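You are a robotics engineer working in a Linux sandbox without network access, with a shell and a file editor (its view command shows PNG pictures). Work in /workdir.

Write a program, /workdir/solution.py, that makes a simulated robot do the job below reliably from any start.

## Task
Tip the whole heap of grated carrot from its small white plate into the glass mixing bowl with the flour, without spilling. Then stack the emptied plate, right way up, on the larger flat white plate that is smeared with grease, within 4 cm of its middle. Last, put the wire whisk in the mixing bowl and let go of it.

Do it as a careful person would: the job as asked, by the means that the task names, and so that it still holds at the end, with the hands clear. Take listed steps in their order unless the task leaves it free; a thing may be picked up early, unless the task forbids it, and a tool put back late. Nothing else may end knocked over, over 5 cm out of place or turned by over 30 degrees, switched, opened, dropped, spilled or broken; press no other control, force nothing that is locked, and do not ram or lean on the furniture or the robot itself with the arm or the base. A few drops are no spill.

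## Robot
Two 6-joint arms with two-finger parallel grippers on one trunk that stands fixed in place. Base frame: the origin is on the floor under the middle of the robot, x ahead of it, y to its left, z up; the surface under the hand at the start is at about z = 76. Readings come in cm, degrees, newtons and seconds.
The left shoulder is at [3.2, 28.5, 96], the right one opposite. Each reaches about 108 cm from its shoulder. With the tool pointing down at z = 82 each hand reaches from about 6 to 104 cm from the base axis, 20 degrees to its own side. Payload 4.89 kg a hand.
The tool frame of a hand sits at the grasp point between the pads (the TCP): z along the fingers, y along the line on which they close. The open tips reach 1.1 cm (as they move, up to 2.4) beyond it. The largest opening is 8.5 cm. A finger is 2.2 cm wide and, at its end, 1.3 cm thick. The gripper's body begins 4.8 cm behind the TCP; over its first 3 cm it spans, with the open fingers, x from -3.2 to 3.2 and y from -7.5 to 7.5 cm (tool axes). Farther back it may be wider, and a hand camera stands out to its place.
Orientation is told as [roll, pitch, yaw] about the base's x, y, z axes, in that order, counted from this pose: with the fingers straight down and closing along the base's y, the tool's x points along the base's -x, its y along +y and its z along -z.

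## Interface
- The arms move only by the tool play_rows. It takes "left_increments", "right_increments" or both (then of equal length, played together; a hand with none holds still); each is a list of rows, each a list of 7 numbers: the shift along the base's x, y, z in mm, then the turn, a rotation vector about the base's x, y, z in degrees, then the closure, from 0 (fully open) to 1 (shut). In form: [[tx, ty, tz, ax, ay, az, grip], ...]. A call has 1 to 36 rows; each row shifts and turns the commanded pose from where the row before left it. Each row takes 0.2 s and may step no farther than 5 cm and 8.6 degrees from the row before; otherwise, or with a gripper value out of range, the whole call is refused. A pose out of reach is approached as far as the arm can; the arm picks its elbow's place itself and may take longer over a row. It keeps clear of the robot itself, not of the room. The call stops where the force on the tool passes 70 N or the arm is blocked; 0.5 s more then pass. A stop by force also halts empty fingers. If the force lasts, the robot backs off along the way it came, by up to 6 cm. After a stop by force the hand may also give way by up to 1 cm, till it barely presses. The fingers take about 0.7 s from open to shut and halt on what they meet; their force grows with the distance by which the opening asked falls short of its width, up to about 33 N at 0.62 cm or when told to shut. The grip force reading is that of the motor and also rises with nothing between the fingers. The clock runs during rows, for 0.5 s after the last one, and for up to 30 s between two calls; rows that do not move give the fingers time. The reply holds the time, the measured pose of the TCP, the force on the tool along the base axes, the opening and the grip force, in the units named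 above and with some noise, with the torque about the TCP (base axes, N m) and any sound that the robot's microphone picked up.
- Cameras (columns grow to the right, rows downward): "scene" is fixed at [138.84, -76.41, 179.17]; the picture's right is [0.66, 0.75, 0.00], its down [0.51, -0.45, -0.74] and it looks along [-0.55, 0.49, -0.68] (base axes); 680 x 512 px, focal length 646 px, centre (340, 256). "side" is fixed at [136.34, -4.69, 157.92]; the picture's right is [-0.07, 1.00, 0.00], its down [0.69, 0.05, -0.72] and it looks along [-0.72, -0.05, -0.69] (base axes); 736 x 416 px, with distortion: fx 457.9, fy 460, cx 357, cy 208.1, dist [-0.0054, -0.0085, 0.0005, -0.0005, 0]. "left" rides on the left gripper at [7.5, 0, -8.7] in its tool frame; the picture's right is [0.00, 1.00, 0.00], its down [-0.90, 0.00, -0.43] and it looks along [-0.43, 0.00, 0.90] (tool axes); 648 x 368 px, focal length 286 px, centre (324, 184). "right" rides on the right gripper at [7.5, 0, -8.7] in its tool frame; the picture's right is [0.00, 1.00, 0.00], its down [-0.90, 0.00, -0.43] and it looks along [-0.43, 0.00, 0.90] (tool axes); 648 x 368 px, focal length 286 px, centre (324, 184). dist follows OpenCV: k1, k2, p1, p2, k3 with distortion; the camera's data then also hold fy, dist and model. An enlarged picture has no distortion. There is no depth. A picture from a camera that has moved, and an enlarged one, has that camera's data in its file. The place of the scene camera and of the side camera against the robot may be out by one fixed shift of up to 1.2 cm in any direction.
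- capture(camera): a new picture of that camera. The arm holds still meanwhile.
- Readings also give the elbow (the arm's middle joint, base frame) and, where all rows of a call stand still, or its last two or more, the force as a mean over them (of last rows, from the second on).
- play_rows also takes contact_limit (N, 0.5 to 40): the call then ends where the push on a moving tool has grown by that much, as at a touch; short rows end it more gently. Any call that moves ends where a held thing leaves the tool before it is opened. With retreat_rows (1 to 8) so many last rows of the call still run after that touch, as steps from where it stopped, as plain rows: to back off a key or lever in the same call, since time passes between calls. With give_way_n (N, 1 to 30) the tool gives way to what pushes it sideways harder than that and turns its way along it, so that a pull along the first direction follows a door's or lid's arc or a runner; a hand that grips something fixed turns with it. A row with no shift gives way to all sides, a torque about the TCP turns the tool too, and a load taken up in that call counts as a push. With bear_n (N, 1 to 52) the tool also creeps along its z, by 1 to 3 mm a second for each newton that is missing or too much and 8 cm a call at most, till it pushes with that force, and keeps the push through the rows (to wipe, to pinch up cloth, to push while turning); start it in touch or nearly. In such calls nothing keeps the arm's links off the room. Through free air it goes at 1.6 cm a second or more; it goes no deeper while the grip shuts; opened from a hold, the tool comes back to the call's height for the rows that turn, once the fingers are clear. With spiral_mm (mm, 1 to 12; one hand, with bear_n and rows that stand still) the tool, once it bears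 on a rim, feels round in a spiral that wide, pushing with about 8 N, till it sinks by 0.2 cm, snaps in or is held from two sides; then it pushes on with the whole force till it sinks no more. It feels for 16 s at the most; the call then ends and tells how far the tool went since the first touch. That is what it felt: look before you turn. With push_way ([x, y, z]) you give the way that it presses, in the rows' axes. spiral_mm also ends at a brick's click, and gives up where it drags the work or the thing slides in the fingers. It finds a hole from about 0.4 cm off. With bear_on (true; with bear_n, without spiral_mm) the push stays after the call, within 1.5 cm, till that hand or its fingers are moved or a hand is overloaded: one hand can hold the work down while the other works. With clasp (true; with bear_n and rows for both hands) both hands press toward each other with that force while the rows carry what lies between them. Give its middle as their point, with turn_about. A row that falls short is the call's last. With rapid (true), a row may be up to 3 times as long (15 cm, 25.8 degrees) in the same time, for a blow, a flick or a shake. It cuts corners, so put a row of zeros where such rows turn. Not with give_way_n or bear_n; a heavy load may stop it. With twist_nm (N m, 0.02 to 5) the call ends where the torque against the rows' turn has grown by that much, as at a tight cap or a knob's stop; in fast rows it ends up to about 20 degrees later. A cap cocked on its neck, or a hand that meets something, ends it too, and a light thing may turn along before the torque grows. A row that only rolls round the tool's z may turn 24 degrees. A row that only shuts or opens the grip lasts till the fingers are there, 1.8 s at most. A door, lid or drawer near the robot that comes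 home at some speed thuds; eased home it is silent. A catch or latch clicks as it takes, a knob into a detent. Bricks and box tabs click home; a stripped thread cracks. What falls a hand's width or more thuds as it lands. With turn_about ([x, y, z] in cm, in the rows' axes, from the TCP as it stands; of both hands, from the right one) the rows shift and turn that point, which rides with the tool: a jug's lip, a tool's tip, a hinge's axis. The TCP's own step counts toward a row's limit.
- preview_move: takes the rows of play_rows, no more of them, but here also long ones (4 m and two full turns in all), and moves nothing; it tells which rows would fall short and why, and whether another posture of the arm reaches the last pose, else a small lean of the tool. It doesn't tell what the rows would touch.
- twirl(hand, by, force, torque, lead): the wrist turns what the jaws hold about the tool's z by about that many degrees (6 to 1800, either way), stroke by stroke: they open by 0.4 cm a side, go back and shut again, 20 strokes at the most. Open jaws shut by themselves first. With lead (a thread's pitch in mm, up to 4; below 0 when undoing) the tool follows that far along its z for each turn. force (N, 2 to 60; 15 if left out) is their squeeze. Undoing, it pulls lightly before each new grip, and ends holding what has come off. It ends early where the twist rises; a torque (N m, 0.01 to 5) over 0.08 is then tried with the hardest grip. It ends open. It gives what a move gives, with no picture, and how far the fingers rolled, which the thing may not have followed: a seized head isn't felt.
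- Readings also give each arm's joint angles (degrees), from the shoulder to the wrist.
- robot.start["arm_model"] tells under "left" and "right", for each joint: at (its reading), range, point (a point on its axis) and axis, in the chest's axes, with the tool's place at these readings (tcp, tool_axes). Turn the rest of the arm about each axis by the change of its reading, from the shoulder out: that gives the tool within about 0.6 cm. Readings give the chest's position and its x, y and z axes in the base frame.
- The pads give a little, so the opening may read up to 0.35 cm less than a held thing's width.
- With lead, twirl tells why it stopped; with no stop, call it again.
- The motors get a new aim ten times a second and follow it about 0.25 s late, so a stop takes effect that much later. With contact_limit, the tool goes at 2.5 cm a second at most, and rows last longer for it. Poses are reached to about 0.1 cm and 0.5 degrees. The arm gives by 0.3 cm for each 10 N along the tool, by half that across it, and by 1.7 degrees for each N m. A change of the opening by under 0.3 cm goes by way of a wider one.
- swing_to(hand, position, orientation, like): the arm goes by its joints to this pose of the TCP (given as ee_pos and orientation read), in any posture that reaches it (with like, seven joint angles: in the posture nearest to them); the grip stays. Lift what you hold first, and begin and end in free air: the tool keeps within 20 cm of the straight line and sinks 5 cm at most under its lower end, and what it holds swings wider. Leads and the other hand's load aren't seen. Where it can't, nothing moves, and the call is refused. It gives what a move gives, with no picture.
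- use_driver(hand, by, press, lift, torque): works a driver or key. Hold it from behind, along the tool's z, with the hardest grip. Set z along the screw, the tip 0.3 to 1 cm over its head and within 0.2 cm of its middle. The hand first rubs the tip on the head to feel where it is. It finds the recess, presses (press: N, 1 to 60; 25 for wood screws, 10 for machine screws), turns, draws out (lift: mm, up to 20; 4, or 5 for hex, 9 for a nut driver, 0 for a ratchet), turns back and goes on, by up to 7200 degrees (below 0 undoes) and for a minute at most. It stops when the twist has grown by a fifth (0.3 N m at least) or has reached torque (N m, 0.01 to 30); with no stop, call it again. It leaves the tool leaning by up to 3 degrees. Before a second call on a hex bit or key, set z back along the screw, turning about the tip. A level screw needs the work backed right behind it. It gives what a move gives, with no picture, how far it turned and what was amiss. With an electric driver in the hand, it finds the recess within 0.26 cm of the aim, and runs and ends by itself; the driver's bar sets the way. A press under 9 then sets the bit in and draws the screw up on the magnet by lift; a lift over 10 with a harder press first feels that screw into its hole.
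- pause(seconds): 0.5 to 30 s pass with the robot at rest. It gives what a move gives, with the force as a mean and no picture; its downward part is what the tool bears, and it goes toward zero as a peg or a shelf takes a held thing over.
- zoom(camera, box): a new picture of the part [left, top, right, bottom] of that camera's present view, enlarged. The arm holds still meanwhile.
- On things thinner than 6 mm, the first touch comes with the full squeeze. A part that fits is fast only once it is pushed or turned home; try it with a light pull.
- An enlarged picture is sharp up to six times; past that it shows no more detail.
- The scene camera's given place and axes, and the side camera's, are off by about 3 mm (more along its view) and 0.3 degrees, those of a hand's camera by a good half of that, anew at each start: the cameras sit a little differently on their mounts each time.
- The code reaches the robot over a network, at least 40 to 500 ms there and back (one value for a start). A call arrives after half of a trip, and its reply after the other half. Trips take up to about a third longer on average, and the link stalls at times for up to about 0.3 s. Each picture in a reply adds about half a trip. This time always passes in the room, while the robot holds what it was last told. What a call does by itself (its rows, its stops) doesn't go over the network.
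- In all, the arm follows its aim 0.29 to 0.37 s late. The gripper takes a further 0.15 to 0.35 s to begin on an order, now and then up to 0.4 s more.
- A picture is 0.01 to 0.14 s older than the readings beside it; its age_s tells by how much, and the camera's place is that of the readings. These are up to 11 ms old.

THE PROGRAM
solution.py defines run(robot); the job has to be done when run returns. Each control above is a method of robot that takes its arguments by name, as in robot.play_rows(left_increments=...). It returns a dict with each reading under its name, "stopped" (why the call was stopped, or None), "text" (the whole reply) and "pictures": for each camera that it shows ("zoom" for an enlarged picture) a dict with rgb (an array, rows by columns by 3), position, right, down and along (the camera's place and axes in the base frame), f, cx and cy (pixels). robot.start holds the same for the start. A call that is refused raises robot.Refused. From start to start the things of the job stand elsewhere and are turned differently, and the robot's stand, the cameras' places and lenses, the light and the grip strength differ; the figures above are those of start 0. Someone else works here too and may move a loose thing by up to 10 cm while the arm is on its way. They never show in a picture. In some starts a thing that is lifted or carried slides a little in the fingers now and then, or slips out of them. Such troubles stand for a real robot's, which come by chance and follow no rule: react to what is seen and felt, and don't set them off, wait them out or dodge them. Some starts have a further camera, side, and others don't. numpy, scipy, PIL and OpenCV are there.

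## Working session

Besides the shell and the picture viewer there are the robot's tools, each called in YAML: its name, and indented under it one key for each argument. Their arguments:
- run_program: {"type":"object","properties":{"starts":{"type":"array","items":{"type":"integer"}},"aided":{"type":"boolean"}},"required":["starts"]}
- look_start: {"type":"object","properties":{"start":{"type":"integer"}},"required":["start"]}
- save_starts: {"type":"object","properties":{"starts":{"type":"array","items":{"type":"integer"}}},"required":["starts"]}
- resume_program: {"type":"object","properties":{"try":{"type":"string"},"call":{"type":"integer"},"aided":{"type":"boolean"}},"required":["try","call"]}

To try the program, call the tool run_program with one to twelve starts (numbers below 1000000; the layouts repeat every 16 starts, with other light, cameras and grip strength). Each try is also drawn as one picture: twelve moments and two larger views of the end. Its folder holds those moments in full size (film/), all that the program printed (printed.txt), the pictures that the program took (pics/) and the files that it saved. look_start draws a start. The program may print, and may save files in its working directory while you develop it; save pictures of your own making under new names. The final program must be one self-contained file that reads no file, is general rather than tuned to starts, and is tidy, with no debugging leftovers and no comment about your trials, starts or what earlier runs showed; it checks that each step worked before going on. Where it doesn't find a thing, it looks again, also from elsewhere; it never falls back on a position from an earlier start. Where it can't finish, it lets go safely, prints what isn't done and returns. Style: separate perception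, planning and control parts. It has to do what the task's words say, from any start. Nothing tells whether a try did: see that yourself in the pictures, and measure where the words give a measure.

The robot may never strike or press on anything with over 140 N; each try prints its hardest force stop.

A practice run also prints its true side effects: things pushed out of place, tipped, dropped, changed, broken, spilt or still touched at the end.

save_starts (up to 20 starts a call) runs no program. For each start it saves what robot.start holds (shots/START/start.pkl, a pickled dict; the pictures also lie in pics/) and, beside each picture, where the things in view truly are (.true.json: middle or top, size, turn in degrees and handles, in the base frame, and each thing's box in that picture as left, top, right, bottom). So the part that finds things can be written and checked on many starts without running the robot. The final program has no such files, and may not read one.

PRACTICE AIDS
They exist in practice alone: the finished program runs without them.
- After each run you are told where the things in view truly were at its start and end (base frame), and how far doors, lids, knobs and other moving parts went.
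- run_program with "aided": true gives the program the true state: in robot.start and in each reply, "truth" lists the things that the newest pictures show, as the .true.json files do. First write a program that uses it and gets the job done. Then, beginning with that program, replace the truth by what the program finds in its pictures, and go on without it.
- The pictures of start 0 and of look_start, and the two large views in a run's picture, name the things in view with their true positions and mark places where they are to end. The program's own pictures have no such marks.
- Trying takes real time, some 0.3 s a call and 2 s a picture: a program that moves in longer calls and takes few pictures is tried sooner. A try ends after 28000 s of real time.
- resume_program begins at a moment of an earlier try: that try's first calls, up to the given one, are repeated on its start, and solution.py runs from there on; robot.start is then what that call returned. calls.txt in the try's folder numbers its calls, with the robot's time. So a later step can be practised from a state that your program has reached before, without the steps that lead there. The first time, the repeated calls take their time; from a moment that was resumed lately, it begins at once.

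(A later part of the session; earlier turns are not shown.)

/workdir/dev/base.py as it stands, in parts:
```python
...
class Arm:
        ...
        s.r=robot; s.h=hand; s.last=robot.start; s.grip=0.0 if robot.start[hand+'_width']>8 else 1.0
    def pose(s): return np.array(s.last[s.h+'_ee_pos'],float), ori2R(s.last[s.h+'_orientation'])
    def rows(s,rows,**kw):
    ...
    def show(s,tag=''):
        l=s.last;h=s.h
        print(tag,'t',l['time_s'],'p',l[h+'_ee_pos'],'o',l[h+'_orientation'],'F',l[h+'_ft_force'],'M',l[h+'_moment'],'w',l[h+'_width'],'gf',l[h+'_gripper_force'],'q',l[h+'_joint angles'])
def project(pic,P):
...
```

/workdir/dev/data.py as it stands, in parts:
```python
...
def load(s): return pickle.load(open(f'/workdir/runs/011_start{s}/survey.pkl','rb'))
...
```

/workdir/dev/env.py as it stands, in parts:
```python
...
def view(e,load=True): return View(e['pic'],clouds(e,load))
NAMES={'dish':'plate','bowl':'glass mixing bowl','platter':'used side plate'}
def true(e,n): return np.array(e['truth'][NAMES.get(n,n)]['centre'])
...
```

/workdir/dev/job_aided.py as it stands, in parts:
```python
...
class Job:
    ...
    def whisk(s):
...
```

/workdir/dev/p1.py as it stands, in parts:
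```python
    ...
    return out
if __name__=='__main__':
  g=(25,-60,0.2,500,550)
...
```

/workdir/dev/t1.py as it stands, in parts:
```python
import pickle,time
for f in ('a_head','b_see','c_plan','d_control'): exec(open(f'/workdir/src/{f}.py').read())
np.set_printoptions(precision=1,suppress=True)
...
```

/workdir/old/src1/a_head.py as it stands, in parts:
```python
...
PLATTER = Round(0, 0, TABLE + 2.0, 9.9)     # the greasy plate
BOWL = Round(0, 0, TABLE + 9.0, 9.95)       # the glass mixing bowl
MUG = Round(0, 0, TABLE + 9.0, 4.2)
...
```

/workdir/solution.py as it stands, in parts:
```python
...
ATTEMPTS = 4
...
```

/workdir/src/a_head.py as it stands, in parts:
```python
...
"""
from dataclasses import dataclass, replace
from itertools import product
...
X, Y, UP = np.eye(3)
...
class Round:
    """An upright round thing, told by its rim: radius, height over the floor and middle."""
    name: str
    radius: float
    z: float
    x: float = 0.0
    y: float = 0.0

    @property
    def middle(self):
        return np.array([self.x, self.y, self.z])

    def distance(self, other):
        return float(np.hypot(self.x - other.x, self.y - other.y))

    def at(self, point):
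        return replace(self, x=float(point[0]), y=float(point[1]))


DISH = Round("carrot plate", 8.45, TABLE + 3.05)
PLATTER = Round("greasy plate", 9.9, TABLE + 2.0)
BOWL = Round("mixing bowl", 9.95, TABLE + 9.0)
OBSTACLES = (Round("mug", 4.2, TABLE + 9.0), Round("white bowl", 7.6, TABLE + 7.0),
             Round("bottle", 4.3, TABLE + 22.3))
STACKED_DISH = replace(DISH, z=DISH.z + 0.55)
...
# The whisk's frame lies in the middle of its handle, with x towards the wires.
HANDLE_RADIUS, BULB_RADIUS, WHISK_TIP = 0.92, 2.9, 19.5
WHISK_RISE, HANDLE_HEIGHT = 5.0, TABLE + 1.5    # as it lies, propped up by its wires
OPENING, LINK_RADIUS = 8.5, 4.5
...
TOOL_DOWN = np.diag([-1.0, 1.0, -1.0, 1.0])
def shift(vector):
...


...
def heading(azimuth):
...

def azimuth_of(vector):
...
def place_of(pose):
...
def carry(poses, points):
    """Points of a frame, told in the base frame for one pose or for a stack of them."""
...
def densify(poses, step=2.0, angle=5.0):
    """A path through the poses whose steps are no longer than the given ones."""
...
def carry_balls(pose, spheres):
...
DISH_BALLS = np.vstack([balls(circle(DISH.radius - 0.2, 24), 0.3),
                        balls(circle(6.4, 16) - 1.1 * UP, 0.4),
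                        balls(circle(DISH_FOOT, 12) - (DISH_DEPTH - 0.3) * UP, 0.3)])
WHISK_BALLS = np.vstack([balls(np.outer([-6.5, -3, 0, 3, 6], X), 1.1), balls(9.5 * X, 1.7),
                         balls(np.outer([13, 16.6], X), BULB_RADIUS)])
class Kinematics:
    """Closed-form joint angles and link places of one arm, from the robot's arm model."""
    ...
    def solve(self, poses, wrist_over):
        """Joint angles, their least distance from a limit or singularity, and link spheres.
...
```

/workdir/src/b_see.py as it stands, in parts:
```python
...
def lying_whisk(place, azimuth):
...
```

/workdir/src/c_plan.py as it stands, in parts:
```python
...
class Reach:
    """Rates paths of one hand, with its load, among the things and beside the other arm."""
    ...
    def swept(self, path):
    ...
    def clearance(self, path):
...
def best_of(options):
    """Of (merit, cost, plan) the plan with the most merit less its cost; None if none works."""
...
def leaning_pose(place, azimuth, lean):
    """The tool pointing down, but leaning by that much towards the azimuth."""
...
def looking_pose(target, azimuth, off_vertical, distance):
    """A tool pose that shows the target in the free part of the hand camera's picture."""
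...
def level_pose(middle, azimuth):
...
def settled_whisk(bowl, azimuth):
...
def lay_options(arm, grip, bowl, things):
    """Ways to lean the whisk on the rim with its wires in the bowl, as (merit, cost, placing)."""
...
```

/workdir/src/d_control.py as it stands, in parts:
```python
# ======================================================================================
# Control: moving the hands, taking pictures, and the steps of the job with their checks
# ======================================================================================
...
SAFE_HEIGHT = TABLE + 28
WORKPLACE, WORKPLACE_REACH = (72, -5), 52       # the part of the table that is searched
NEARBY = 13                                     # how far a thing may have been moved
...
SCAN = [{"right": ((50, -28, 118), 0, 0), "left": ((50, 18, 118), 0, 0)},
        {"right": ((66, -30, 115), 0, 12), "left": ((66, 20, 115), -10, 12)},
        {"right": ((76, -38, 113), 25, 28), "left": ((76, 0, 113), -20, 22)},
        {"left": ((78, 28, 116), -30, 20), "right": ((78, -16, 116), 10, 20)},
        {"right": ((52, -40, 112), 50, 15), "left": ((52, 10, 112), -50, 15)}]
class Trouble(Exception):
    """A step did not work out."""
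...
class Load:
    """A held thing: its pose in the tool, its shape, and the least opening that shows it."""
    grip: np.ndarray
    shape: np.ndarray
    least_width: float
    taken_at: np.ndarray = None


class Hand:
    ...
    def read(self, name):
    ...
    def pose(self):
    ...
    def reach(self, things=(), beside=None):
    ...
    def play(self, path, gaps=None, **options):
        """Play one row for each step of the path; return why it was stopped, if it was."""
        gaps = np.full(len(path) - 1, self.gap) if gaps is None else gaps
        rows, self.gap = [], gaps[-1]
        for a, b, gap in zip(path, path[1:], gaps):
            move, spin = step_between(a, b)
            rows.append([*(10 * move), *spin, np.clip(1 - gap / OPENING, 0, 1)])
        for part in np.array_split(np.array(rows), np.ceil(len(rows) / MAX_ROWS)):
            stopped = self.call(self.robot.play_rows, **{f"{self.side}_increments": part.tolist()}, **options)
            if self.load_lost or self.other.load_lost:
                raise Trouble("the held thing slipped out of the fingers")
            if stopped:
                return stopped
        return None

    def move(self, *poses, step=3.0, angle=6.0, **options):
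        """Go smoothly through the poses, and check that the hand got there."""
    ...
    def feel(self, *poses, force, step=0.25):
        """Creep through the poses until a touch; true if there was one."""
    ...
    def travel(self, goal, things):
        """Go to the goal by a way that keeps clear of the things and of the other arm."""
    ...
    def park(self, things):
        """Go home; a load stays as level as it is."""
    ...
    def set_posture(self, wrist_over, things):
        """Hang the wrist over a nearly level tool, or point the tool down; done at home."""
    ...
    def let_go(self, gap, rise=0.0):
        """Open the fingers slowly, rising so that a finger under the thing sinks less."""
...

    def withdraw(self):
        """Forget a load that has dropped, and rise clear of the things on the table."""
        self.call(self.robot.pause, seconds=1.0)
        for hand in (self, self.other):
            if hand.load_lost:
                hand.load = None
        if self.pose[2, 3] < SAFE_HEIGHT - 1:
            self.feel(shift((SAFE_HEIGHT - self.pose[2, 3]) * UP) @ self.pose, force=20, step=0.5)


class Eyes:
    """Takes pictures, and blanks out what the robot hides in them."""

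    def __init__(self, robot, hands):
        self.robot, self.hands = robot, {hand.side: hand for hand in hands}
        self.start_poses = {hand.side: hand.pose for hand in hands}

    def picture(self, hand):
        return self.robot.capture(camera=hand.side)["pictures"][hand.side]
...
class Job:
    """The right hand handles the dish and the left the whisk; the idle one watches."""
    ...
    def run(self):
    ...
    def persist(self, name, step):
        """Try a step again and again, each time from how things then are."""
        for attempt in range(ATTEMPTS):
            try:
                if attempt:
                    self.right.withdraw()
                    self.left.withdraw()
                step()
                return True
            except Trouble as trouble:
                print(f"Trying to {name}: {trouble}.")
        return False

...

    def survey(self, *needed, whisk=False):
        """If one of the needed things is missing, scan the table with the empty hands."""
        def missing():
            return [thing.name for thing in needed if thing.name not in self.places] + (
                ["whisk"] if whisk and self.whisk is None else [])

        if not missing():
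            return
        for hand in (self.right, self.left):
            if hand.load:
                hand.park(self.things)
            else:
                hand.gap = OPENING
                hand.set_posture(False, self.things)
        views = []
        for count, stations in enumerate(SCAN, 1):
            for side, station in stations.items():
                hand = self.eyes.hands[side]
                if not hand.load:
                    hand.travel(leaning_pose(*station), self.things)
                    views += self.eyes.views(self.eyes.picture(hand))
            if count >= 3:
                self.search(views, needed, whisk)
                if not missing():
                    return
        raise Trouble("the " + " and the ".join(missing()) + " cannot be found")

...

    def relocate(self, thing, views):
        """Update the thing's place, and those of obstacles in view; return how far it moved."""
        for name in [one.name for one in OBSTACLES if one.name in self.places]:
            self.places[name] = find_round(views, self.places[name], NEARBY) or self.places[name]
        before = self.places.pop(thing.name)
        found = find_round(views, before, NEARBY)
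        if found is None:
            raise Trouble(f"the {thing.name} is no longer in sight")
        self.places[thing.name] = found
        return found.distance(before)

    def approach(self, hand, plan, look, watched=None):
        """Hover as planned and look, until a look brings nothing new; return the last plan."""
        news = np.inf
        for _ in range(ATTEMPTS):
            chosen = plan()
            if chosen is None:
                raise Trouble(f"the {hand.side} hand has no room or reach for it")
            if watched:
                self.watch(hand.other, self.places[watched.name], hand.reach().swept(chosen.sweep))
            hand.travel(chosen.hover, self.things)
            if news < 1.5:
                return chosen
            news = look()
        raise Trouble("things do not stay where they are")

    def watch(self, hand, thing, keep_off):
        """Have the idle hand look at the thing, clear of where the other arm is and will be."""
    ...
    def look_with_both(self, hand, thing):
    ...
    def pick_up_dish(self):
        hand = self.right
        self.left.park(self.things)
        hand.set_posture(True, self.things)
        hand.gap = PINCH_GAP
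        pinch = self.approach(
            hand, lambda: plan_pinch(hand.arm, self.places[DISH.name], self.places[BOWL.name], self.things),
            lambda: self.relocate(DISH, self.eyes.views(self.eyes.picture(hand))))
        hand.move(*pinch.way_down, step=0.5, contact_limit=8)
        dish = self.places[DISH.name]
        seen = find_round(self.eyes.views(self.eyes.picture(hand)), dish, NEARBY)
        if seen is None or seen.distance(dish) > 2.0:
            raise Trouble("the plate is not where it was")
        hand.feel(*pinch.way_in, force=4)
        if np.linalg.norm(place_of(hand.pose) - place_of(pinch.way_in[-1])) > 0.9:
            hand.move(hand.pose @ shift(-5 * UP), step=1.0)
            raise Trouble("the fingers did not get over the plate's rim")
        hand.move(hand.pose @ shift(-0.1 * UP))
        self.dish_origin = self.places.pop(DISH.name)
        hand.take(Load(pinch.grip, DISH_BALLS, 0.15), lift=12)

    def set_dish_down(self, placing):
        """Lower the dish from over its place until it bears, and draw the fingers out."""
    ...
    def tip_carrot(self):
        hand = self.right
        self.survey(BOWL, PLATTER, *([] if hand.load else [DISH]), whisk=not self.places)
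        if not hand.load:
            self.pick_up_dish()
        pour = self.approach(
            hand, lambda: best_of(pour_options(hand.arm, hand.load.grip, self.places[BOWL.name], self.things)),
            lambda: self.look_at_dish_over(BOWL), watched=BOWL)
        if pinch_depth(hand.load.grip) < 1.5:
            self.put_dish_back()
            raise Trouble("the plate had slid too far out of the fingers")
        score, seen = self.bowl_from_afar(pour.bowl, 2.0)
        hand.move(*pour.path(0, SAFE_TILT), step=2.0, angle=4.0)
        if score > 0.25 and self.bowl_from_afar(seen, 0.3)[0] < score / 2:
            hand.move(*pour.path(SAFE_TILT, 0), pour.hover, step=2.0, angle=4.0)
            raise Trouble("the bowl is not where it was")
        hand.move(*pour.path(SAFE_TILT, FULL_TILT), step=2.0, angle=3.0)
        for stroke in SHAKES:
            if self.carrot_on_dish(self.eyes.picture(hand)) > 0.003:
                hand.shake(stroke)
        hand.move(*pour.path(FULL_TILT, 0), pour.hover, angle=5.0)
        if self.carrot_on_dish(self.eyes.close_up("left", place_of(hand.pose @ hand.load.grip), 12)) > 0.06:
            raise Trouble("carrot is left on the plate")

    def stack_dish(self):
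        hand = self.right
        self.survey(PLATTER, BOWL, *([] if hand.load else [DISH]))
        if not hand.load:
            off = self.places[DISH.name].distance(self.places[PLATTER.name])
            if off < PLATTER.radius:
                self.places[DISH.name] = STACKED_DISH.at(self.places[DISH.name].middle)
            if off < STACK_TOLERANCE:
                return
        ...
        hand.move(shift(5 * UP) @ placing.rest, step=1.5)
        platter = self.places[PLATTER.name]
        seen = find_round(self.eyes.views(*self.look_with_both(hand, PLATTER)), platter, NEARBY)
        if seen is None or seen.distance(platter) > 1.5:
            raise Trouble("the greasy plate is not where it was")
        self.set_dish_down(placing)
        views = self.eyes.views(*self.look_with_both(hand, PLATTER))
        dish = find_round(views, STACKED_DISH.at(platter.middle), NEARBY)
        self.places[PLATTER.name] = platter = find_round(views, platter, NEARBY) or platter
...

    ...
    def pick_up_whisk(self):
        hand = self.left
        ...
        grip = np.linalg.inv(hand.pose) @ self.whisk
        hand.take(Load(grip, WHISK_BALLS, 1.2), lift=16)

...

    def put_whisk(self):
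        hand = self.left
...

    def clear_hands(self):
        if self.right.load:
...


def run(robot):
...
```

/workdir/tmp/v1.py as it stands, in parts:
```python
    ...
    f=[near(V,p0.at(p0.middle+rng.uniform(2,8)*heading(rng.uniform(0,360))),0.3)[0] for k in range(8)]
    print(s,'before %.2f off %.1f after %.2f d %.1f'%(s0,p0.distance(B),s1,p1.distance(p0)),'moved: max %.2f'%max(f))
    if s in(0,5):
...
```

```bash
cd /workdir && python3 - <<'EOF'
p='src/d_control.py'; s=open(p).read()
a=s.index('    def survey(self'); b=s.index('    def relocate(self')
s=s[:a]+'''    def missing(self):
        """The names of the things that are neither held nor known to stand somewhere."""
        held = [hand.load.name for hand in (self.left, self.right) if hand.load]
        return {*OUTLINES, *([WHISK] if self.whisk is None else [])} - {*self.places, *held}

    def survey(self, *needed):
        """If one of the needed things is missing, scan the table with the empty hands."""
        if not self.missing() & set(needed):
            return
        for hand in (self.right, self.left):
            if hand.load:
                hand.park(self.things)
            else:
                hand.set_posture(False, self.things)
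        views = []
        for count, stations in enumerate(SCAN, 1):
            for side, station in stations.items():
                hand = self.eyes.hands[side]
                if not hand.load:
                    hand.gap = OPENING
                    hand.travel(leaning_pose(*station), self.things)
                    views += self.eyes.views(self.eyes.picture(hand))
            if count >= 3:
                self.search(views)
                if not self.missing():
                    return
        for name in self.missing() & set(needed):
            raise Trouble(f"the {name} cannot be found")

    def search(self, views):
        for thing in (DISH, STACKED_DISH, PLATTER, BOWL, *OBSTACLES):
            if thing.name in self.missing():
                found = find_round(views, thing.at(WORKPLACE), WORKPLACE_REACH)
                if found:
                    self.places[thing.name] = found
        if WHISK in self.missing():
            self.whisk = find_whisk(views, WORKPLACE, WORKPLACE_REACH)

'''+s[b:]
s=s.replace('''    """A held thing: its pose in the tool, its shape, and the least opening that shows it."""
''','''    """A held thing: its pose in the tool, its shape, and the least opening that shows it."""
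    name: str
''')
s=s.replace("Load(pinch.grip,","Load(DISH.name, pinch.grip,").replace("Load(grip, WHISK","Load(WHISK, grip, WHISK")
s=s.replace("self.survey(BOWL, PLATTER, *([] if hand.load else [DISH]), whisk=not self.places)","self.survey(DISH.name, BOWL.name)")
s=s.replace("self.survey(PLATTER, BOWL, *([] if hand.load else [DISH]))","self.survey(DISH.name, PLATTER.name, BOWL.name)")
a=s.index('    def put_whisk(self'); b=s.index('    def clear_hands')
s=s[:a]+'''    def lay_whisk(self):
        """Rest the handle on the rim, slide the wires up to the far wall, and let go."""
        hand = self.left
        lay = self.approach(
            hand, lambda: best_of(lay_options(hand.arm, hand.load.grip, self.places[BOWL.name], self.things)),
            lambda: self.relocate(BOWL, self.eyes.views(*self.look_with_both(hand, BOWL))), watched=BOWL)
        self.whisk = None
        hand.move(shift(2.5 * UP) @ lay.rest, step=0.5, angle=3.0, contact_limit=8)
        self.confirm(BOWL, self.look_with_both(hand, BOWL))
        if not hand.feel(shift(-2 * UP) @ lay.rest, force=1.5, step=0.08):
            raise Trouble("the bowl's rim was not felt")
        hand.move(shift(0.2 * UP) @ hand.pose)
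        hand.feel(shift(lay.onward) @ hand.pose, force=1.5, step=0.08)
        hand.let_go(3.0)
        hand.move(hand.pose @ shift(-10 * UP), step=1.0)

    def whisk_in_bowl(self):
        hand, bowl = self.left, self.places[BOWL.name]
        outward, hand.gap = azimuth_of(bowl.middle - hand.arm.base), OPENING
        view = looking_pose(bowl.middle - 5 * heading(outward), outward, 30, 38)
        self.watch(self.right, bowl, hand.reach().swept([view]))
        hand.travel(view, self.things)
        views = self.eyes.views(*self.look_with_both(hand, BOWL))
        return any(fit_whisk(views, settled_whisk(bowl, outward + aside))[0] >= WHISK_PROOF
                   for aside in sorted(range(-60, 61, 12), key=abs))

    def put_whisk(self):
        self.survey(BOWL.name)
        if not self.left.load:
            if self.whisk is None and self.whisk_in_bowl():
                return
            self.survey(WHISK)
            self.pick_up_whisk()
        self.lay_whisk()
        if not self.whisk_in_bowl():
            raise Trouble("the whisk is not seen in the bowl")

'''+s[b:]
s=s.replace('''    def approach(self''','''    def confirm(self, thing, pictures):
        """A last look, from close by, that the thing is still where it was."""
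        known = self.places[thing.name]
        seen = find_round(self.eyes.views(*pictures), known, NEARBY)
        if seen is None or seen.distance(known) > 2.0:
            raise Trouble(f"the {thing.name} is not where it was")

    def approach(self''')
s=s.replace('''        dish = self.places[DISH.name]
        seen = find_round(self.eyes.views(self.eyes.picture(hand)), dish, NEARBY)
        if seen is None or seen.distance(dish) > 2.0:
            raise Trouble("the plate is not where it was")
''','''        self.confirm(DISH, [self.eyes.picture(hand)])
''')
s=s.replace('''        platter = self.places[PLATTER.name]
        seen = find_round(self.eyes.views(*self.look_with_both(hand, PLATTER)), platter, NEARBY)
        if seen is None or seen.distance(platter) > 1.5:
            raise Trouble("the greasy plate is not where it was")
        self.set_dish_down(placing)
        views = self.eyes.views(*self.look_with_both(hand, PLATTER))
''','''        self.confirm(PLATTER, self.look_with_both(hand, PLATTER))
        self.set_dish_down(placing)
        platter, views = self.places[PLATTER.name], self.eyes.views(*self.look_with_both(hand, PLATTER))
''')
open(p,'w').write(s)
p='src/a_head.py'; s=open(p).read()
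s=s.replace("HANDLE_RADIUS, BULB_RADIUS, WHISK_TIP","WHISK = \"whisk\"\nHANDLE_RADIUS, BULB_RADIUS, WHISK_TIP")
open(p,'w').write(s)
EOF
cat > dev/fake.py <<'EOF'
"""Kinematic stand-in for the robot, with perception replaced by a true world; for planning tests."""
import pickle,sys,time
for f in ('a_head','b_see','c_plan','d_control'): exec(open(f'/workdir/src/{f}.py').read())
np.set_printoptions(precision=1,suppress=True,linewidth=200)
class Refused(Exception): pass
class Fake:
    Refused=Refused
    def __init__(s,start,world,whisk,events=()):
        s.start=start; s.world=world; s.whisk=whisk; s.events=list(events); s.job=None; s.calls=0; s.rows=0
        s.H={}
        for h in('left','right'):
            P=shift(start[h+'_ee_pos']); P[:3,:3]=Rotation.from_euler('xyz',start[h+'_orientation'],degrees=True).as_matrix()
            s.H[h]=dict(pose=P@TOOL_DOWN,over=False,w=8.5,held=None,K=Kinematics(start,h))
        s.worst={}; s.inbowl=False
    def reply(s,stopped=None):
        r={'stopped':stopped}
        for h,H in s.H.items():
            r[h+'_ee_pos']=place_of(H['pose']).tolist(); r[h+'_orientation']=Rotation.from_matrix((H['pose']@TOOL_DOWN)[:3,:3]).as_euler('xyz',degrees=True).tolist()
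            r[h+'_width']=H['w']; r[h+'_joint angles']=np.insert(H['K'].solve(H['pose'][None],H['over'])[0][0],2,0).tolist()
        return r
    def note(s,k,v):
        if v<s.worst.get(k,(1e9,))[0]: s.worst[k]=(round(float(v),1),[f.function for f in __import__('inspect').stack(0)[3:8] if f.function not in('call','play','move')][:3])
    def play_rows(s,left_increments=None,right_increments=None,contact_limit=None,rapid=False):
        h='left' if left_increments else 'right'; rows=np.array(left_increments or right_increments); H=s.H[h]; O=s.H['left' if h=='right' else 'right']; s.calls+=1
        k=3 if rapid else 1
        assert len(rows)<=36 and np.linalg.norm(rows[:,:3],axis=1).max()<=50*k and np.linalg.norm(rows[:,3:6],axis=1).max()<=8.6*k,rows
        other=Reach(O['K'],O['over'],(),O['w']).swept([O['pose']]); path=[]; stopped=None
        for n,r in enumerate(rows):
            s.rows+=1
            P=H['pose'].copy(); P[:3,:3]=Rotation.from_rotvec(r[3:6],degrees=True).as_matrix()@P[:3,:3]; P[:3,3]+=r[:3]/10
            H['pose']=P; path.append(P); gap=8.5*(1-r[6])
            if gap<0.05 and H['held'] is None and H['w']>0.1:
                if h=='right' and DISH.name in s.world and np.linalg.norm(place_of(P)-s.world[DISH.name].middle)<10: H['held']=('dish',np.linalg.inv(P)@level_pose(s.world.pop(DISH.name).middle,0))
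                if h=='left' and s.whisk is not None and np.linalg.norm(place_of(P)-place_of(s.whisk))<4: H['held']=('whisk',np.linalg.inv(P)@s.whisk); s.whisk=None
            if H['held']:
                w={'dish':0.35,'whisk':1.85}[H['held'][0]]
                if gap>w+0.1: s.drop(H)
                else: gap=w
            H['w']=gap
            for e in list(s.events):
                if e(s,h,H): s.events.remove(e)
            if contact_limit in(2.5,1.5) and H['held']:
                D=P@H['held'][1]
                if H['held'][0]=='dish' and D[2,3]<79.7 and r[2]<0: stopped='touch'; break
                if H['held'][0]=='whisk' and n>30: stopped='touch'; break
            if H['w']==0 and getattr(s,'slipped',0): s.slipped=0; stopped='left the tool'; break
        path=np.array(path); s.note('slack',H['K'].solve(path,H['over'])[1].min()); s.note('arms',Reach(H['K'],H['over'],(),H['w'],beside=other).clearance(path)+ARM_GAP)
        s.note('obst',Reach(H['K'],H['over'],[t for n,t in s.world.items() if n in('mug','white bowl','bottle')],H['w'],carry_balls(H['held'][1],DISH_BALLS if H['held'][0]=='dish' else WHISK_BALLS) if H['held'] else None).clearance(path))
        return s.reply(stopped)
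    def drop(s,H):
        D=H['pose']@H['held'][1]
        if H['held'][0]=='dish': s.world[DISH.name]=DISH.at(place_of(D))
        elif BOWL.at(carry(D,15*X[None])[0]).distance(s.world[BOWL.name])<8: s.inbowl=True
        else: s.whisk=lying_whisk(place_of(D),azimuth_of(D[:3,0]))
        H['held']=None
    def swing_to(s,hand,position,orientation,like):
        P=shift(position); P[:3,:3]=Rotation.from_euler('xyz',orientation,degrees=True).as_matrix(); s.H[hand].update(pose=P@TOOL_DOWN,over=like[5]<0); return s.reply()
    def pause(s,seconds): return s.reply()
    def capture(s,camera): return {'pictures':{camera:None}}
    def zoom(s,camera,box): assert box[2]-box[0]>20 and box[3]-box[1]>20; return {'pictures':{'zoom':None}}
F=None
Eyes.views=lambda self,*p,**k:[None]*len(p)
def find_round(views,thing,reach):
    t=F.world.get(thing.name); return thing.at(t.middle) if t and t.distance(thing)<reach*1.2 else None
def find_whisk(views,around,reach): return F.whisk if F.whisk is not None and np.linalg.norm(place_of(F.whisk)[:2]-np.array(around)[:2])<reach*1.2 else None
def fit_whisk(views,w):
    if w[2,3]>80: return (0.5*F.inbowl,w)
    return (0.5*(F.whisk is not None and np.linalg.norm(place_of(F.whisk)-place_of(w))<2),w)
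def find_held_dish(views,tool,grip): return getattr(F,'grip',grip)
def carrot_share(*a): return 0.02
def best_places(views,thing,reach,cell): t=F.world[thing.name]; return [(0.4*(t.distance(thing)<=reach),t)]
def trial(st,dx,dy,plat,events=(),tag=''):
    global F
    o=lambda M,x,y: M.at((x+dx,y+dy))
    W={t.name:t for t in [o(DISH,90.9,-21.7),o(BOWL,93.3,-2.5),PLATTER.at(plat),o(OBSTACLES[0],80,-10.3),o(OBSTACLES[1],74.7,-38.7),o(OBSTACLES[2],105.2,-13.9)]}
    F=Fake(st,W,lying_whisk([73.5+dx,17.4+dy],-11),events); t=time.time(); print('##',tag,dx,dy,plat,end=' '); Job(F).run()
    print('   off %.1f'%W[DISH.name].distance(W[PLATTER.name]) if DISH.name in W else 'held',F.inbowl,F.worst,'calls',F.calls,'%ds'%(F.rows/5),'cpu %d'%(time.time()-t))
def layout(s):
    import json,glob
    d={}
    for f in glob.glob(f'/workdir/shots/{s}/pics/*.true.json'):
        j=json.load(open(f)); j=j if isinstance(j,list) else j.get('things',j)
        for t in j: d[t['name']]=t['centre']
    b=d['glass mixing bowl']; return pickle.load(open(f'/workdir/shots/{s}/start.pkl','rb')),round(b[0]-93.3),round(b[1]+2.5),tuple(d['used side plate'][:2])
if __name__=='__main__':
    for s in map(int,sys.argv[1:]): trial(*layout(s),tag=s)
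EOF
export OMP_NUM_THREADS=1; (python3 dev/fake.py 0 1 2 3 4 5 6 7 > tmp/o1.txt 2>&1 & python3 dev/fake.py 8 9 10 11 12 13 14 15 > tmp/o2.txt 2>&1; wait); cat tmp/o1.txt tmp/o2.txt | cut -c1-330
```

```text
## 0 0 -5 (47.2, -23.0) Trying to put the whisk in the bowl: the bowl's rim was not felt.
Trying to put the whisk in the bowl: the bowl's rim was not felt.
Trying to put the whisk in the bowl: the bowl's rim was not felt.
Trying to put the whisk in the bowl: the bowl's rim was not felt.
Trying to put the whisk in the bowl: the bowl's rim was not felt.
Trying to put the whisk in the bowl: the bowl's rim was not felt.
Trying to let go and clear the hands: there is no free way for the left hand.
Not done: put the whisk in the bowl.
   off 0.0 False {'slack': (16.3, ['feel', 'withdraw', 'persist']), 'arms': (6.7, ['travel', 'watch', 'approach']), 'obst': (2.2, ['feel', 'pick_up_dish', 'tip_carrot'])} calls 98 279s cpu 8
## 1 0 5 (47.5, -8.9) Trying to put the whisk in the bowl: the bowl's rim was not felt.
Trying to put the whisk in the bowl: the bowl's rim was not felt.
Trying to put the whisk in the bowl: the bowl's rim was not felt.
Trying to put the whisk in the bowl: the bowl's rim was not felt.
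Trying to put the whisk in the bowl: the bowl's rim was not felt.
Trying to put the whisk in the bowl: the bowl's rim was not felt.
Trying to let go and clear the hands: there is no free way for the left hand.
Not done: put the whisk in the bowl.
   off 0.0 False {'slack': (12.4, ['travel', 'park', 'pick_up_whisk']), 'arms': (8.6, ['travel', 'watch', 'approach']), 'obst': (2.3, ['feel', 'pick_up_dish', 'tip_carrot'])} calls 98 280s cpu 5
## 2 5 -5 (51.9, -17.1) Trying to put the whisk in the bowl: the bowl's rim was not felt.
Trying to put the whisk in the bowl: the bowl's rim was not felt.
Trying to put the whisk in the bowl: the bowl's rim was not felt.
Trying to put the whisk in the bowl: the bowl's rim was not felt.
Trying to put the whisk in the bowl: the bowl's rim was not felt.
Trying to put the whisk in the bowl: the bowl's rim was not felt.
Trying to let go and clear the hands: there is no free way for the left hand.
Not done: put the whisk in the bowl.
   off 0.0 False {'slack': (12.0, ['feel', 'withdraw', 'persist']), 'arms': (7.3, ['travel', 'approach', 'stack_dish']), 'obst': (2.3, ['take', 'pick_up_dish', 'tip_carrot'])} calls 98 270s cpu 5
## 3 0 0 (50.5, -17.3) Trying to put the whisk in the bowl: the bowl's rim was not felt.
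Trying to put the whisk in the bowl: the bowl's rim was not felt.
Trying to put the whisk in the bowl: the bowl's rim was not felt.
Trying to put the whisk in the bowl: the bowl's rim was not felt.
Trying to put the whisk in the bowl: the bowl's rim was not felt.
Trying to put the whisk in the bowl: the bowl's rim was not felt.
Trying to let go and clear the hands: there is no free way for the left hand.
Not done: put the whisk in the bowl.
   off 0.0 False {'slack': (19.5, ['travel', 'watch', 'approach']), 'arms': (6.8, ['travel', 'watch', 'approach']), 'obst': (2.2, ['feel', 'pick_up_dish', 'tip_carrot'])} calls 98 280s cpu 6
## 4 -5 5 (42.0, -9.3) Trying to put the whisk in the bowl: the bowl's rim was not felt.
Trying to put the whisk in the bowl: the bowl's rim was not felt.
Trying to put the whisk in the bowl: the bowl's rim was not felt.
Trying to put the whisk in the bowl: the bowl's rim was not felt.
Trying to put the whisk in the bowl: the bowl's rim was not felt.
Trying to put the whisk in the bowl: the bowl's rim was not felt.
Trying to let go and clear the hands: there is no free way for the left hand.
Not done: put the whisk in the bowl.
   off 0.0 False {'slack': (10.3, ['travel', 'park', 'pick_up_whisk']), 'arms': (6.0, ['travel', 'watch', 'approach']), 'obst': (2.5, ['feel', 'pick_up_dish', 'tip_carrot'])} calls 98 280s cpu 5
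## 5 0 0 (47.6, -6.7) Trying to put the whisk in the bowl: the bowl's rim was not felt.
Trying to put the whisk in the bowl: the bowl's rim was not felt.
Trying to put the whisk in the bowl: the bowl's rim was not felt.
Trying to put the whisk in the bowl: the bowl's rim was not felt.
Trying to put the whisk in the bowl: the bowl's rim was not felt.
Trying to put the whisk in the bowl: the bowl's rim was not felt.
Trying to let go and clear the hands: there is no free way for the left hand.
Not done: put the whisk in the bowl.
   off 0.0 False {'slack': (15.5, ['travel', 'park', 'pick_up_whisk']), 'arms': (6.4, ['travel', 'watch', 'approach']), 'obst': (2.2, ['feel', 'pick_up_dish', 'tip_carrot'])} calls 98 278s cpu 5
## 6 5 5 (58.4, -12.9) Trying to put the whisk in the bowl: the bowl's rim was not felt.
Trying to put the whisk in the bowl: the bowl's rim was not felt.
Trying to put the whisk in the bowl: the bowl's rim was not felt.
Trying to put the whisk in the bowl: the bowl's rim was not felt.
Trying to put the whisk in the bowl: the bowl's rim was not felt.
Trying to put the whisk in the bowl: the bowl's rim was not felt.
Trying to let go and clear the hands: there is no free way for the left hand.
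Not done: put the whisk in the bowl.
   off 0.0 False {'slack': (14.2, ['tip_carrot', 'persist', 'run']), 'arms': (6.8, ['travel', 'approach', 'stack_dish']), 'obst': (2.1, ['shake', 'tip_carrot', 'persist'])} calls 98 277s cpu 5
## 7 0 5 (48.1, -9.4) Trying to put the whisk in the bowl: the bowl's rim was not felt.
Trying to put the whisk in the bowl: the bowl's rim was not felt.
Trying to put the whisk in the bowl: the bowl's rim was not felt.
Trying to put the whisk in the bowl: the bowl's rim was not felt.
Trying to put the whisk in the bowl: the bowl's rim was not felt.
Trying to put the whisk in the bowl: the bowl's rim was not felt.
Trying to let go and clear the hands: there is no free way for the left hand.
Not done: put the whisk in the bowl.
   off 0.0 False {'slack': (12.5, ['travel', 'park', 'pick_up_whisk']), 'arms': (8.4, ['travel', 'approach', 'stack_dish']), 'obst': (2.3, ['feel', 'pick_up_dish', 'tip_carrot'])} calls 98 280s cpu 6
## 8 0 0 (51.3, -18.8) Trying to put the whisk in the bowl: the bowl's rim was not felt.
Trying to put the whisk in the bowl: the bowl's rim was not felt.
Trying to put the whisk in the bowl: the bowl's rim was not felt.
Trying to put the whisk in the bowl: the bowl's rim was not felt.
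Trying to put the whisk in the bowl: the bowl's rim was not felt.
Trying to put the whisk in the bowl: the bowl's rim was not felt.
Trying to let go and clear the hands: there is no free way for the left hand.
Not done: put the whisk in the bowl.
   off 0.0 False {'slack': (18.5, ['travel', 'park', 'pick_up_whisk']), 'arms': (6.3, ['travel', 'watch', 'approach']), 'obst': (2.2, ['feel', 'pick_up_dish', 'tip_carrot'])} calls 98 279s cpu 6
## 9 0 5 (51.2, 3.6) Trying to put the whisk in the bowl: the bowl's rim was not felt.
Trying to put the whisk in the bowl: the bowl's rim was not felt.
Trying to put the whisk in the bowl: the bowl's rim was not felt.
Trying to put the whisk in the bowl: the bowl's rim was not felt.
Trying to put the whisk in the bowl: the bowl's rim was not felt.
Trying to put the whisk in the bowl: the bowl's rim was not felt.
Trying to let go and clear the hands: there is no free way for the left hand.
Not done: put the whisk in the bowl.
   off 0.0 False {'slack': (20.1, ['feel', 'withdraw', 'persist']), 'arms': (7.8, ['travel', 'approach', 'stack_dish']), 'obst': (2.3, ['feel', 'pick_up_dish', 'tip_carrot'])} calls 98 278s cpu 5
## 10 -5 0 (40.5, -16.9) Trying to put the whisk in the bowl: the bowl's rim was not felt.
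Trying to put the whisk in the bowl: the bowl's rim was not felt.
Trying to put the whisk in the bowl: the bowl's rim was not felt.
Trying to put the whisk in the bowl: the bowl's rim was not felt.
Trying to put the whisk in the bowl: the bowl's rim was not felt.
Trying to put the whisk in the bowl: the bowl's rim was not felt.
Trying to let go and clear the hands: there is no free way for the left hand.
Not done: put the whisk in the bowl.
   off 0.0 False {'slack': (9.2, ['travel', 'park', 'pick_up_whisk']), 'arms': (6.6, ['travel', 'watch', 'approach']), 'obst': (2.5, ['feel', 'pick_up_dish', 'tip_carrot'])} calls 98 271s cpu 6
## 11 0 -5 (48.4, -21.0) Trying to put the whisk in the bowl: the bowl's rim was not felt.
Trying to put the whisk in the bowl: the bowl's rim was not felt.
Trying to put the whisk in the bowl: the bowl's rim was not felt.
Trying to put the whisk in the bowl: the bowl's rim was not felt.
Trying to put the whisk in the bowl: the bowl's rim was not felt.
Trying to put the whisk in the bowl: the bowl's rim was not felt.
Trying to let go and clear the hands: there is no free way for the left hand.
Not done: put the whisk in the bowl.
   off 0.0 False {'slack': (16.3, ['feel', 'withdraw', 'persist']), 'arms': (7.1, ['travel', 'park', 'pick_up_whisk']), 'obst': (2.2, ['feel', 'pick_up_dish', 'tip_carrot'])} calls 98 279s cpu 7
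## 12 5 0 (51.9, -12.3) Trying to put the whisk in the bowl: the bowl's rim was not felt.
Trying to put the whisk in the bowl: the bowl's rim was not felt.
Trying to put the whisk in the bowl: the bowl's rim was not felt.
Trying to put the whisk in the bowl: the bowl's rim was not felt.
Trying to put the whisk in the bowl: the bowl's rim was not felt.
Trying to put the whisk in the bowl: the bowl's rim was not felt.
Trying to let go and clear the hands: there is no free way for the left hand.
Not done: put the whisk in the bowl.
   off 0.0 False {'slack': (16.5, ['tip_carrot', 'persist', 'run']), 'arms': (5.9, ['travel', 'approach', 'stack_dish']), 'obst': (2.3, ['take', 'pick_up_dish', 'tip_carrot'])} calls 99 272s cpu 6
## 13 0 0 (52.3, -20.2) Trying to put the whisk in the bowl: the bowl's rim was not felt.
Trying to put the whisk in the bowl: the bowl's rim was not felt.
Trying to put the whisk in the bowl: the bowl's rim was not felt.
Trying to put the whisk in the bowl: the bowl's rim was not felt.
Trying to put the whisk in the bowl: the bowl's rim was not felt.
Trying to put the whisk in the bowl: the bowl's rim was not felt.
Trying to let go and clear the hands: there is no free way for the left hand.
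Not done: put the whisk in the bowl.
   off 0.0 False {'slack': (17.2, ['travel', 'park', 'pick_up_whisk']), 'arms': (7.2, ['feel', 'withdraw', 'persist']), 'obst': (2.2, ['feel', 'pick_up_dish', 'tip_carrot'])} calls 98 279s cpu 6
## 14 0 5 (50.6, -11.7) Trying to put the whisk in the bowl: the bowl's rim was not felt.
Trying to put the whisk in the bowl: the bowl's rim was not felt.
Trying to put the whisk in the bowl: the bowl's rim was not felt.
Trying to put the whisk in the bowl: the bowl's rim was not felt.
Trying to put the whisk in the bowl: the bowl's rim was not felt.
Trying to put the whisk in the bowl: the bowl's rim was not felt.
Trying to let go and clear the hands: there is no free way for the left hand.
Not done: put the whisk in the bowl.
   off 0.0 False {'slack': (17.4, ['travel', 'park', 'pick_up_whisk']), 'arms': (6.5, ['travel', 'watch', 'approach']), 'obst': (2.3, ['feel', 'pick_up_dish', 'tip_carrot'])} calls 98 279s cpu 5
## 15 0 -5 (51.3, -11.8) Trying to put the whisk in the bowl: the bowl's rim was not felt.
Trying to put the whisk in the bowl: the bowl's rim was not felt.
Trying to put the whisk in the bowl: the bowl's rim was not felt.
Trying to put the whisk in the bowl: the bowl's rim was not felt.
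Trying to put the whisk in the bowl: the bowl's rim was not felt.
Trying to put the whisk in the bowl: the bowl's rim was not felt.
Trying to let go and clear the hands: there is no free way for the left hand.
Not done: put the whisk in the bowl.
   off 0.0 False {'slack': (16.2, ['feel', 'withdraw', 'persist']), 'arms': (7.2, ['travel', 'watch', 'approach']), 'obst': (2.2, ['feel', 'pick_up_dish', 'tip_carrot'])} calls 98 277s cpu 5
```

```bash
cd /workdir && cat > tmp/v1.py <<'EOF'
import sys; sys.argv=['x']
exec(open('/workdir/dev/fake.py').read().split("if __name__")[0])
old=Reach.route
def route(self,a,b):
    r=old(self,a,b)
    if r is None:
        p=densify([a,b],3,8); print('NO ROUTE',place_of(a),place_of(b),'slack',self.arm.solve(p,self.wrist_over)[1],'clear',np.array([self.clearance(q[None]) for q in p]))
    return r
Reach.route=route; ATTEMPTS=2
trial(*layout(3))
EOF
python3 tmp/v1.py | cut -c1-400
```

```text
##  0 0 (50.5, -17.3) Trying to put the whisk in the bowl: the bowl's rim was not felt.
Trying to put the whisk in the bowl: the bowl's rim was not felt.
NO ROUTE [81.4  3.6 86.8] [71.3 17.8 94.8] slack [33.9 40.2 45.7 50.7 55.2 59.4 61.6 56.4] clear [-8.5 -6.3 -4.1 -1.9  0.3  2.7  5.9  9.4]
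Trying to let go and clear the hands: there is no free way for the left hand.
Not done: put the whisk in the bowl.
   off 0.0 False {'slack': (19.5, ['travel', 'watch', 'approach']), 'arms': (6.8, ['travel', 'watch', 'approach']), 'obst': (2.2, ['feel', 'pick_up_dish', 'tip_carrot'])} calls 66 176s cpu 7
```

```bash
cd /workdir && python3 - <<'EOF'
p='src/d_control.py'; s=open(p).read()
s=s.replace('''    @property
    def load_lost(self):
        return self.load is not None and self.width < self.load.least_width

''','''    def check_load(self):
        if self.load and self.width < self.load.least_width:
            name, self.load = self.load.name, None
            raise Trouble(f"the {name} slipped out of the fingers")

''')
s=s.replace('''            if self.load_lost or self.other.load_lost:
                raise Trouble("the held thing slipped out of the fingers")
''','''            self.check_load()
            self.other.check_load()
''')
a=s.index('    def withdraw(self'); b=s.index('class Eyes')
s=s[:a]+'''    def withdraw(self):
        """Rise clear of the things on the table."""
        with suppress(Trouble):
            self.feel(shift(max(0, SAFE_HEIGHT - self.pose[2, 3]) * UP) @ self.pose, force=20, step=0.5)


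'''+s[b:]
s=s.replace('''        for attempt in range(ATTEMPTS):
            try:
                if attempt:
                    self.right.withdraw()
                    self.left.withdraw()
                step()
                return True
            except Trouble as trouble:
                print(f"Trying to {name}: {trouble}.")
''','''        for _ in range(ATTEMPTS):
            try:
                step()
                return True
            except Trouble as trouble:
                print(f"Trying to {name}: {trouble}.")
                self.right.withdraw()
                self.left.withdraw()
''')
open(p,'w').write(s)
p='src/a_head.py'; s=open(p).read()
s=s.replace("from dataclasses import","from contextlib import suppress\nfrom dataclasses import")
open(p,'w').write(s)
p='dev/fake.py'; s=open(p).read()
s=s.replace("if H['held'][0]=='whisk' and n>30:","if H['held'][0]=='whisk' and n>22:")
open(p,'w').write(s)
EOF
cat > dev/fake2.py <<'EOF'
import sys
exec(open('/workdir/dev/fake.py').read().split("if __name__")[0])
def mover(name,hand,dist,d,held=None):
    def e(s,h,H):
        if h!=hand or bool(H['held'])!=bool(held): return
        c=place_of(s.whisk) if name=='whisk' else s.world[name].middle
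        if np.linalg.norm(place_of(H['pose'])-c)>dist: return
        if name=='whisk': s.whisk=lying_whisk(c+[*d[:2],0],azimuth_of(s.whisk[:3,0])+d[2])
        else: s.world[name]=s.world[name].at(c+[*d,0])
        return True
    return e
def slip(what,cond):
    def e(s,h,H):
        if H['held'] and H['held'][0]==what and cond(H['pose']): s.drop(H); H['w']=0; s.slipped=1; return True
    return e
def gone(name):
    def e(s,h,H):
        if H['held']: del s.world[name]; return True
    return e
C={'dish far':[mover(DISH.name,'right',30,(2,-9))],'dish late':[mover(DISH.name,'right',16,(4,-5))],
 'bowl':[mover(BOWL.name,'right',28,(-2,-9),1)],'bowl late':[mover(BOWL.name,'right',19,(-2,-6),1)],'bowl lay':[mover(BOWL.name,'left',16,(-2,-7),1)],
 'platter':[mover(PLATTER.name,'right',30,(-7,-7),1)],'platter late':[mover(PLATTER.name,'right',17,(5,8),1)],
 'whisk':[mover('whisk','left',30,(-9,4,30))],'whisk late':[mover('whisk','left',12,(-7,-3,-40))],
 'dish slip':[slip('dish',lambda P:P[2,3]>83)],'dish slip platter':[slip('dish',lambda P:P[0,3]<50 and P[2,3]<86)],'dish slip way':[slip('dish',lambda P:P[0,3]<60)],
 'whisk slip':[slip('whisk',lambda P:P[2,3]>82)],'whisk slip bowl':[slip('whisk',lambda P:P[0,3]>77 and P[2,3]<90 and P[1,3]<8)],'bowl gone':[gone(BOWL.name)]}
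for k in list(C)[int(sys.argv[2])::2]:
    try: trial(*layout(int(sys.argv[1])),events=C[k],tag=k)
    except Exception as e: import traceback; print(traceback.format_exc()[-400:])
EOF
export OMP_NUM_THREADS=1; (python3 dev/fake.py 0 1 2 3 4 5 6 7 > tmp/o1.txt 2>&1 & python3 dev/fake.py 8 9 10 11 12 13 14 15 > tmp/o2.txt 2>&1; wait); cat tmp/o1.txt tmp/o2.txt | grep -c "job is done"; cat tmp/o1.txt tmp/o2.txt | grep -i "trying\|not done\|error" | head
(python3 dev/fake2.py 3 0 > tmp/o1.txt 2>&1 & python3 dev/fake2.py 3 1 > tmp/o2.txt 2>&1; wait); cat tmp/o1.txt tmp/o2.txt | uniq -c | sed -e "s/, \[[^]]*\]//g" | cut -c1-200
```

```text
15
## 2 5 -5 (51.9, -17.1) Trying to put the whisk in the bowl: there is no free way for the left hand.
Trying to put the whisk in the bowl: there is no free way for the left hand.
Trying to put the whisk in the bowl: there is no free way for the left hand.
Trying to put the whisk in the bowl: there is no free way for the left hand.
Trying to put the whisk in the bowl: there is no free way for the left hand.
Trying to put the whisk in the bowl: there is no free way for the left hand.
Not done: put the whisk in the bowl.
      1 ## dish far 0 0 (50.5, -17.3) The job is done.
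      1    off 0.0 True {'slack': (20.3), 'arms': (7.1), 'obst': (1.3)} calls 59 138s cpu 4
      1 ## bowl 0 0 (50.5, -17.3) The job is done.
      1    off 0.0 True {'slack': (12.0), 'arms': (6.7), 'obst': (1.5)} calls 60 142s cpu 4
      1 ## bowl lay 0 0 (50.5, -17.3) Trying to put the whisk in the bowl: the mixing bowl is not where it was.
      1 The job is done.
      1    off 0.0 True {'slack': (17.9), 'arms': (6.8), 'obst': (2.2)} calls 67 153s cpu 4
      1 ## platter late 0 0 (50.5, -17.3) The job is done.
      1    off 0.0 True {'slack': (20.3), 'arms': (6.8), 'obst': (2.2)} calls 60 139s cpu 3
      1 ## whisk late 0 0 (50.5, -17.3) Trying to put the whisk in the bowl: the whisk is not where it was.
      1 The job is done.
      1    off 0.0 True {'slack': (20.0), 'arms': (6.8), 'obst': (2.2)} calls 67 157s cpu 5
      1 ## dish slip platter 0 0 (50.5, -17.3) Trying to stack the emptied plate: the carrot plate slipped out of the fingers.
      1 The job is done.
      1    off 0.0 True {'slack': (20.3), 'arms': (6.8), 'obst': (2.2)} calls 63 146s cpu 4
      1 ## whisk slip 0 0 (50.5, -17.3) Trying to put the whisk in the bowl: the whisk slipped out of the fingers.
      1 The job is done.
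      1    off 0.0 True {'slack': (20.0), 'arms': (6.8), 'obst': (2.2)} calls 69 161s cpu 4
      1 ## bowl gone 0 0 (50.5, -17.3) Trying to tip the carrot into the bowl: the mixing bowl is no longer in sight.
      5 Trying to tip the carrot into the bowl: the mixing bowl cannot be found.
      1 Not done: tip the carrot into the bowl; stack the emptied plate; put the whisk in the bowl.
      1    off 40.6 False {'slack': (20.4), 'arms': (10.5), 'obst': (2.2)} calls 67 128s cpu 4
      1 ## dish late 0 0 (50.5, -17.3) Trying to tip the carrot into the bowl: the carrot plate is not where it was.
      1 The job is done.
      1    off 0.0 True {'slack': (20.0), 'arms': (6.8), 'obst': (1.3)} calls 66 156s cpu 5
      1 ## bowl late 0 0 (50.5, -17.3) The job is done.
      1    off 0.0 True {'slack': (17.7), 'arms': (6.8), 'obst': (1.9)} calls 60 142s cpu 4
      1 ## platter 0 0 (50.5, -17.3) The job is done.
      1    off 0.0 True {'slack': (20.3), 'arms': (6.8), 'obst': (2.2)} calls 60 140s cpu 4
      1 ## whisk 0 0 (50.5, -17.3) The job is done.
      1    off 0.0 True {'slack': (20.0), 'arms': (6.8), 'obst': (2.2)} calls 59 139s cpu 4
      1 ## dish slip 0 0 (50.5, -17.3) Trying to tip the carrot into the bowl: the carrot plate slipped out of the fingers.
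      1 The job is done.
      1    off 0.0 True {'slack': (20.0), 'arms': (6.8), 'obst': (2.2)} calls 77 179s cpu 5
      1 ## dish slip way 0 0 (50.5, -17.3) Trying to stack the emptied plate: the carrot plate slipped out of the fingers.
      1 The job is done.
      1    off 0.0 True {'slack': (20.3), 'arms': (6.8), 'obst': (0.2)} calls 78 180s cpu 5
      1 ## whisk slip bowl 0 0 (50.5, -17.3) Trying to put the whisk in the bowl: the whisk slipped out of the fingers.
      1 The job is done.
      1    off 0.0 True {'slack': (20.0), 'arms': (6.8), 'obst': (2.2)} calls 56 132s cpu 5
```

```bash
cd /workdir && cat > tmp/v1.py <<'EOF'
import sys; sys.argv=['x']
exec(open('/workdir/dev/fake.py').read().split("if __name__")[0])
old=Reach.route
def route(self,a,b):
    r=old(self,a,b)
    if r is None:
        import inspect
        p=densify([a,b],3,8); print('NO ROUTE',[f.function for f in inspect.stack(0)[1:4]],place_of(a),place_of(b),'slack',self.arm.solve(p,self.wrist_over)[1],'clear',np.array([self.clearance(q[None]) for q in p]))
    return r
Reach.route=route; ATTEMPTS=2
trial(*layout(2))
EOF
python3 tmp/v1.py | cut -c1-400
```

```text
##  5 -5 (51.9, -17.1) NO ROUTE ['travel', 'whisk_in_bowl', 'put_whisk'] [85.4 -0.6 98.7] [ 85.6  -0.7 111.6] slack [20.8 18.3 15.3 11.6  6.6 -1.9] clear [8.5 8.  7.4 7.2 7.1 7.3]
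Trying to put the whisk in the bowl: there is no free way for the left hand.
NO ROUTE ['travel', 'whisk_in_bowl', 'put_whisk'] [ 85.4  -0.6 104. ] [ 85.6  -0.7 111.6] slack [15.3 11.6  6.6 -1.9] clear [7.4 7.2 7.1 7.3]
Trying to put the whisk in the bowl: there is no free way for the left hand.
Not done: put the whisk in the bowl.
   off 0.0 True {'slack': (15.3, ['feel', 'withdraw', 'persist']), 'arms': (7.3, ['travel', 'approach', 'stack_dish']), 'obst': (2.3, ['take', 'pick_up_dish', 'tip_carrot'])} calls 62 137s cpu 6
```

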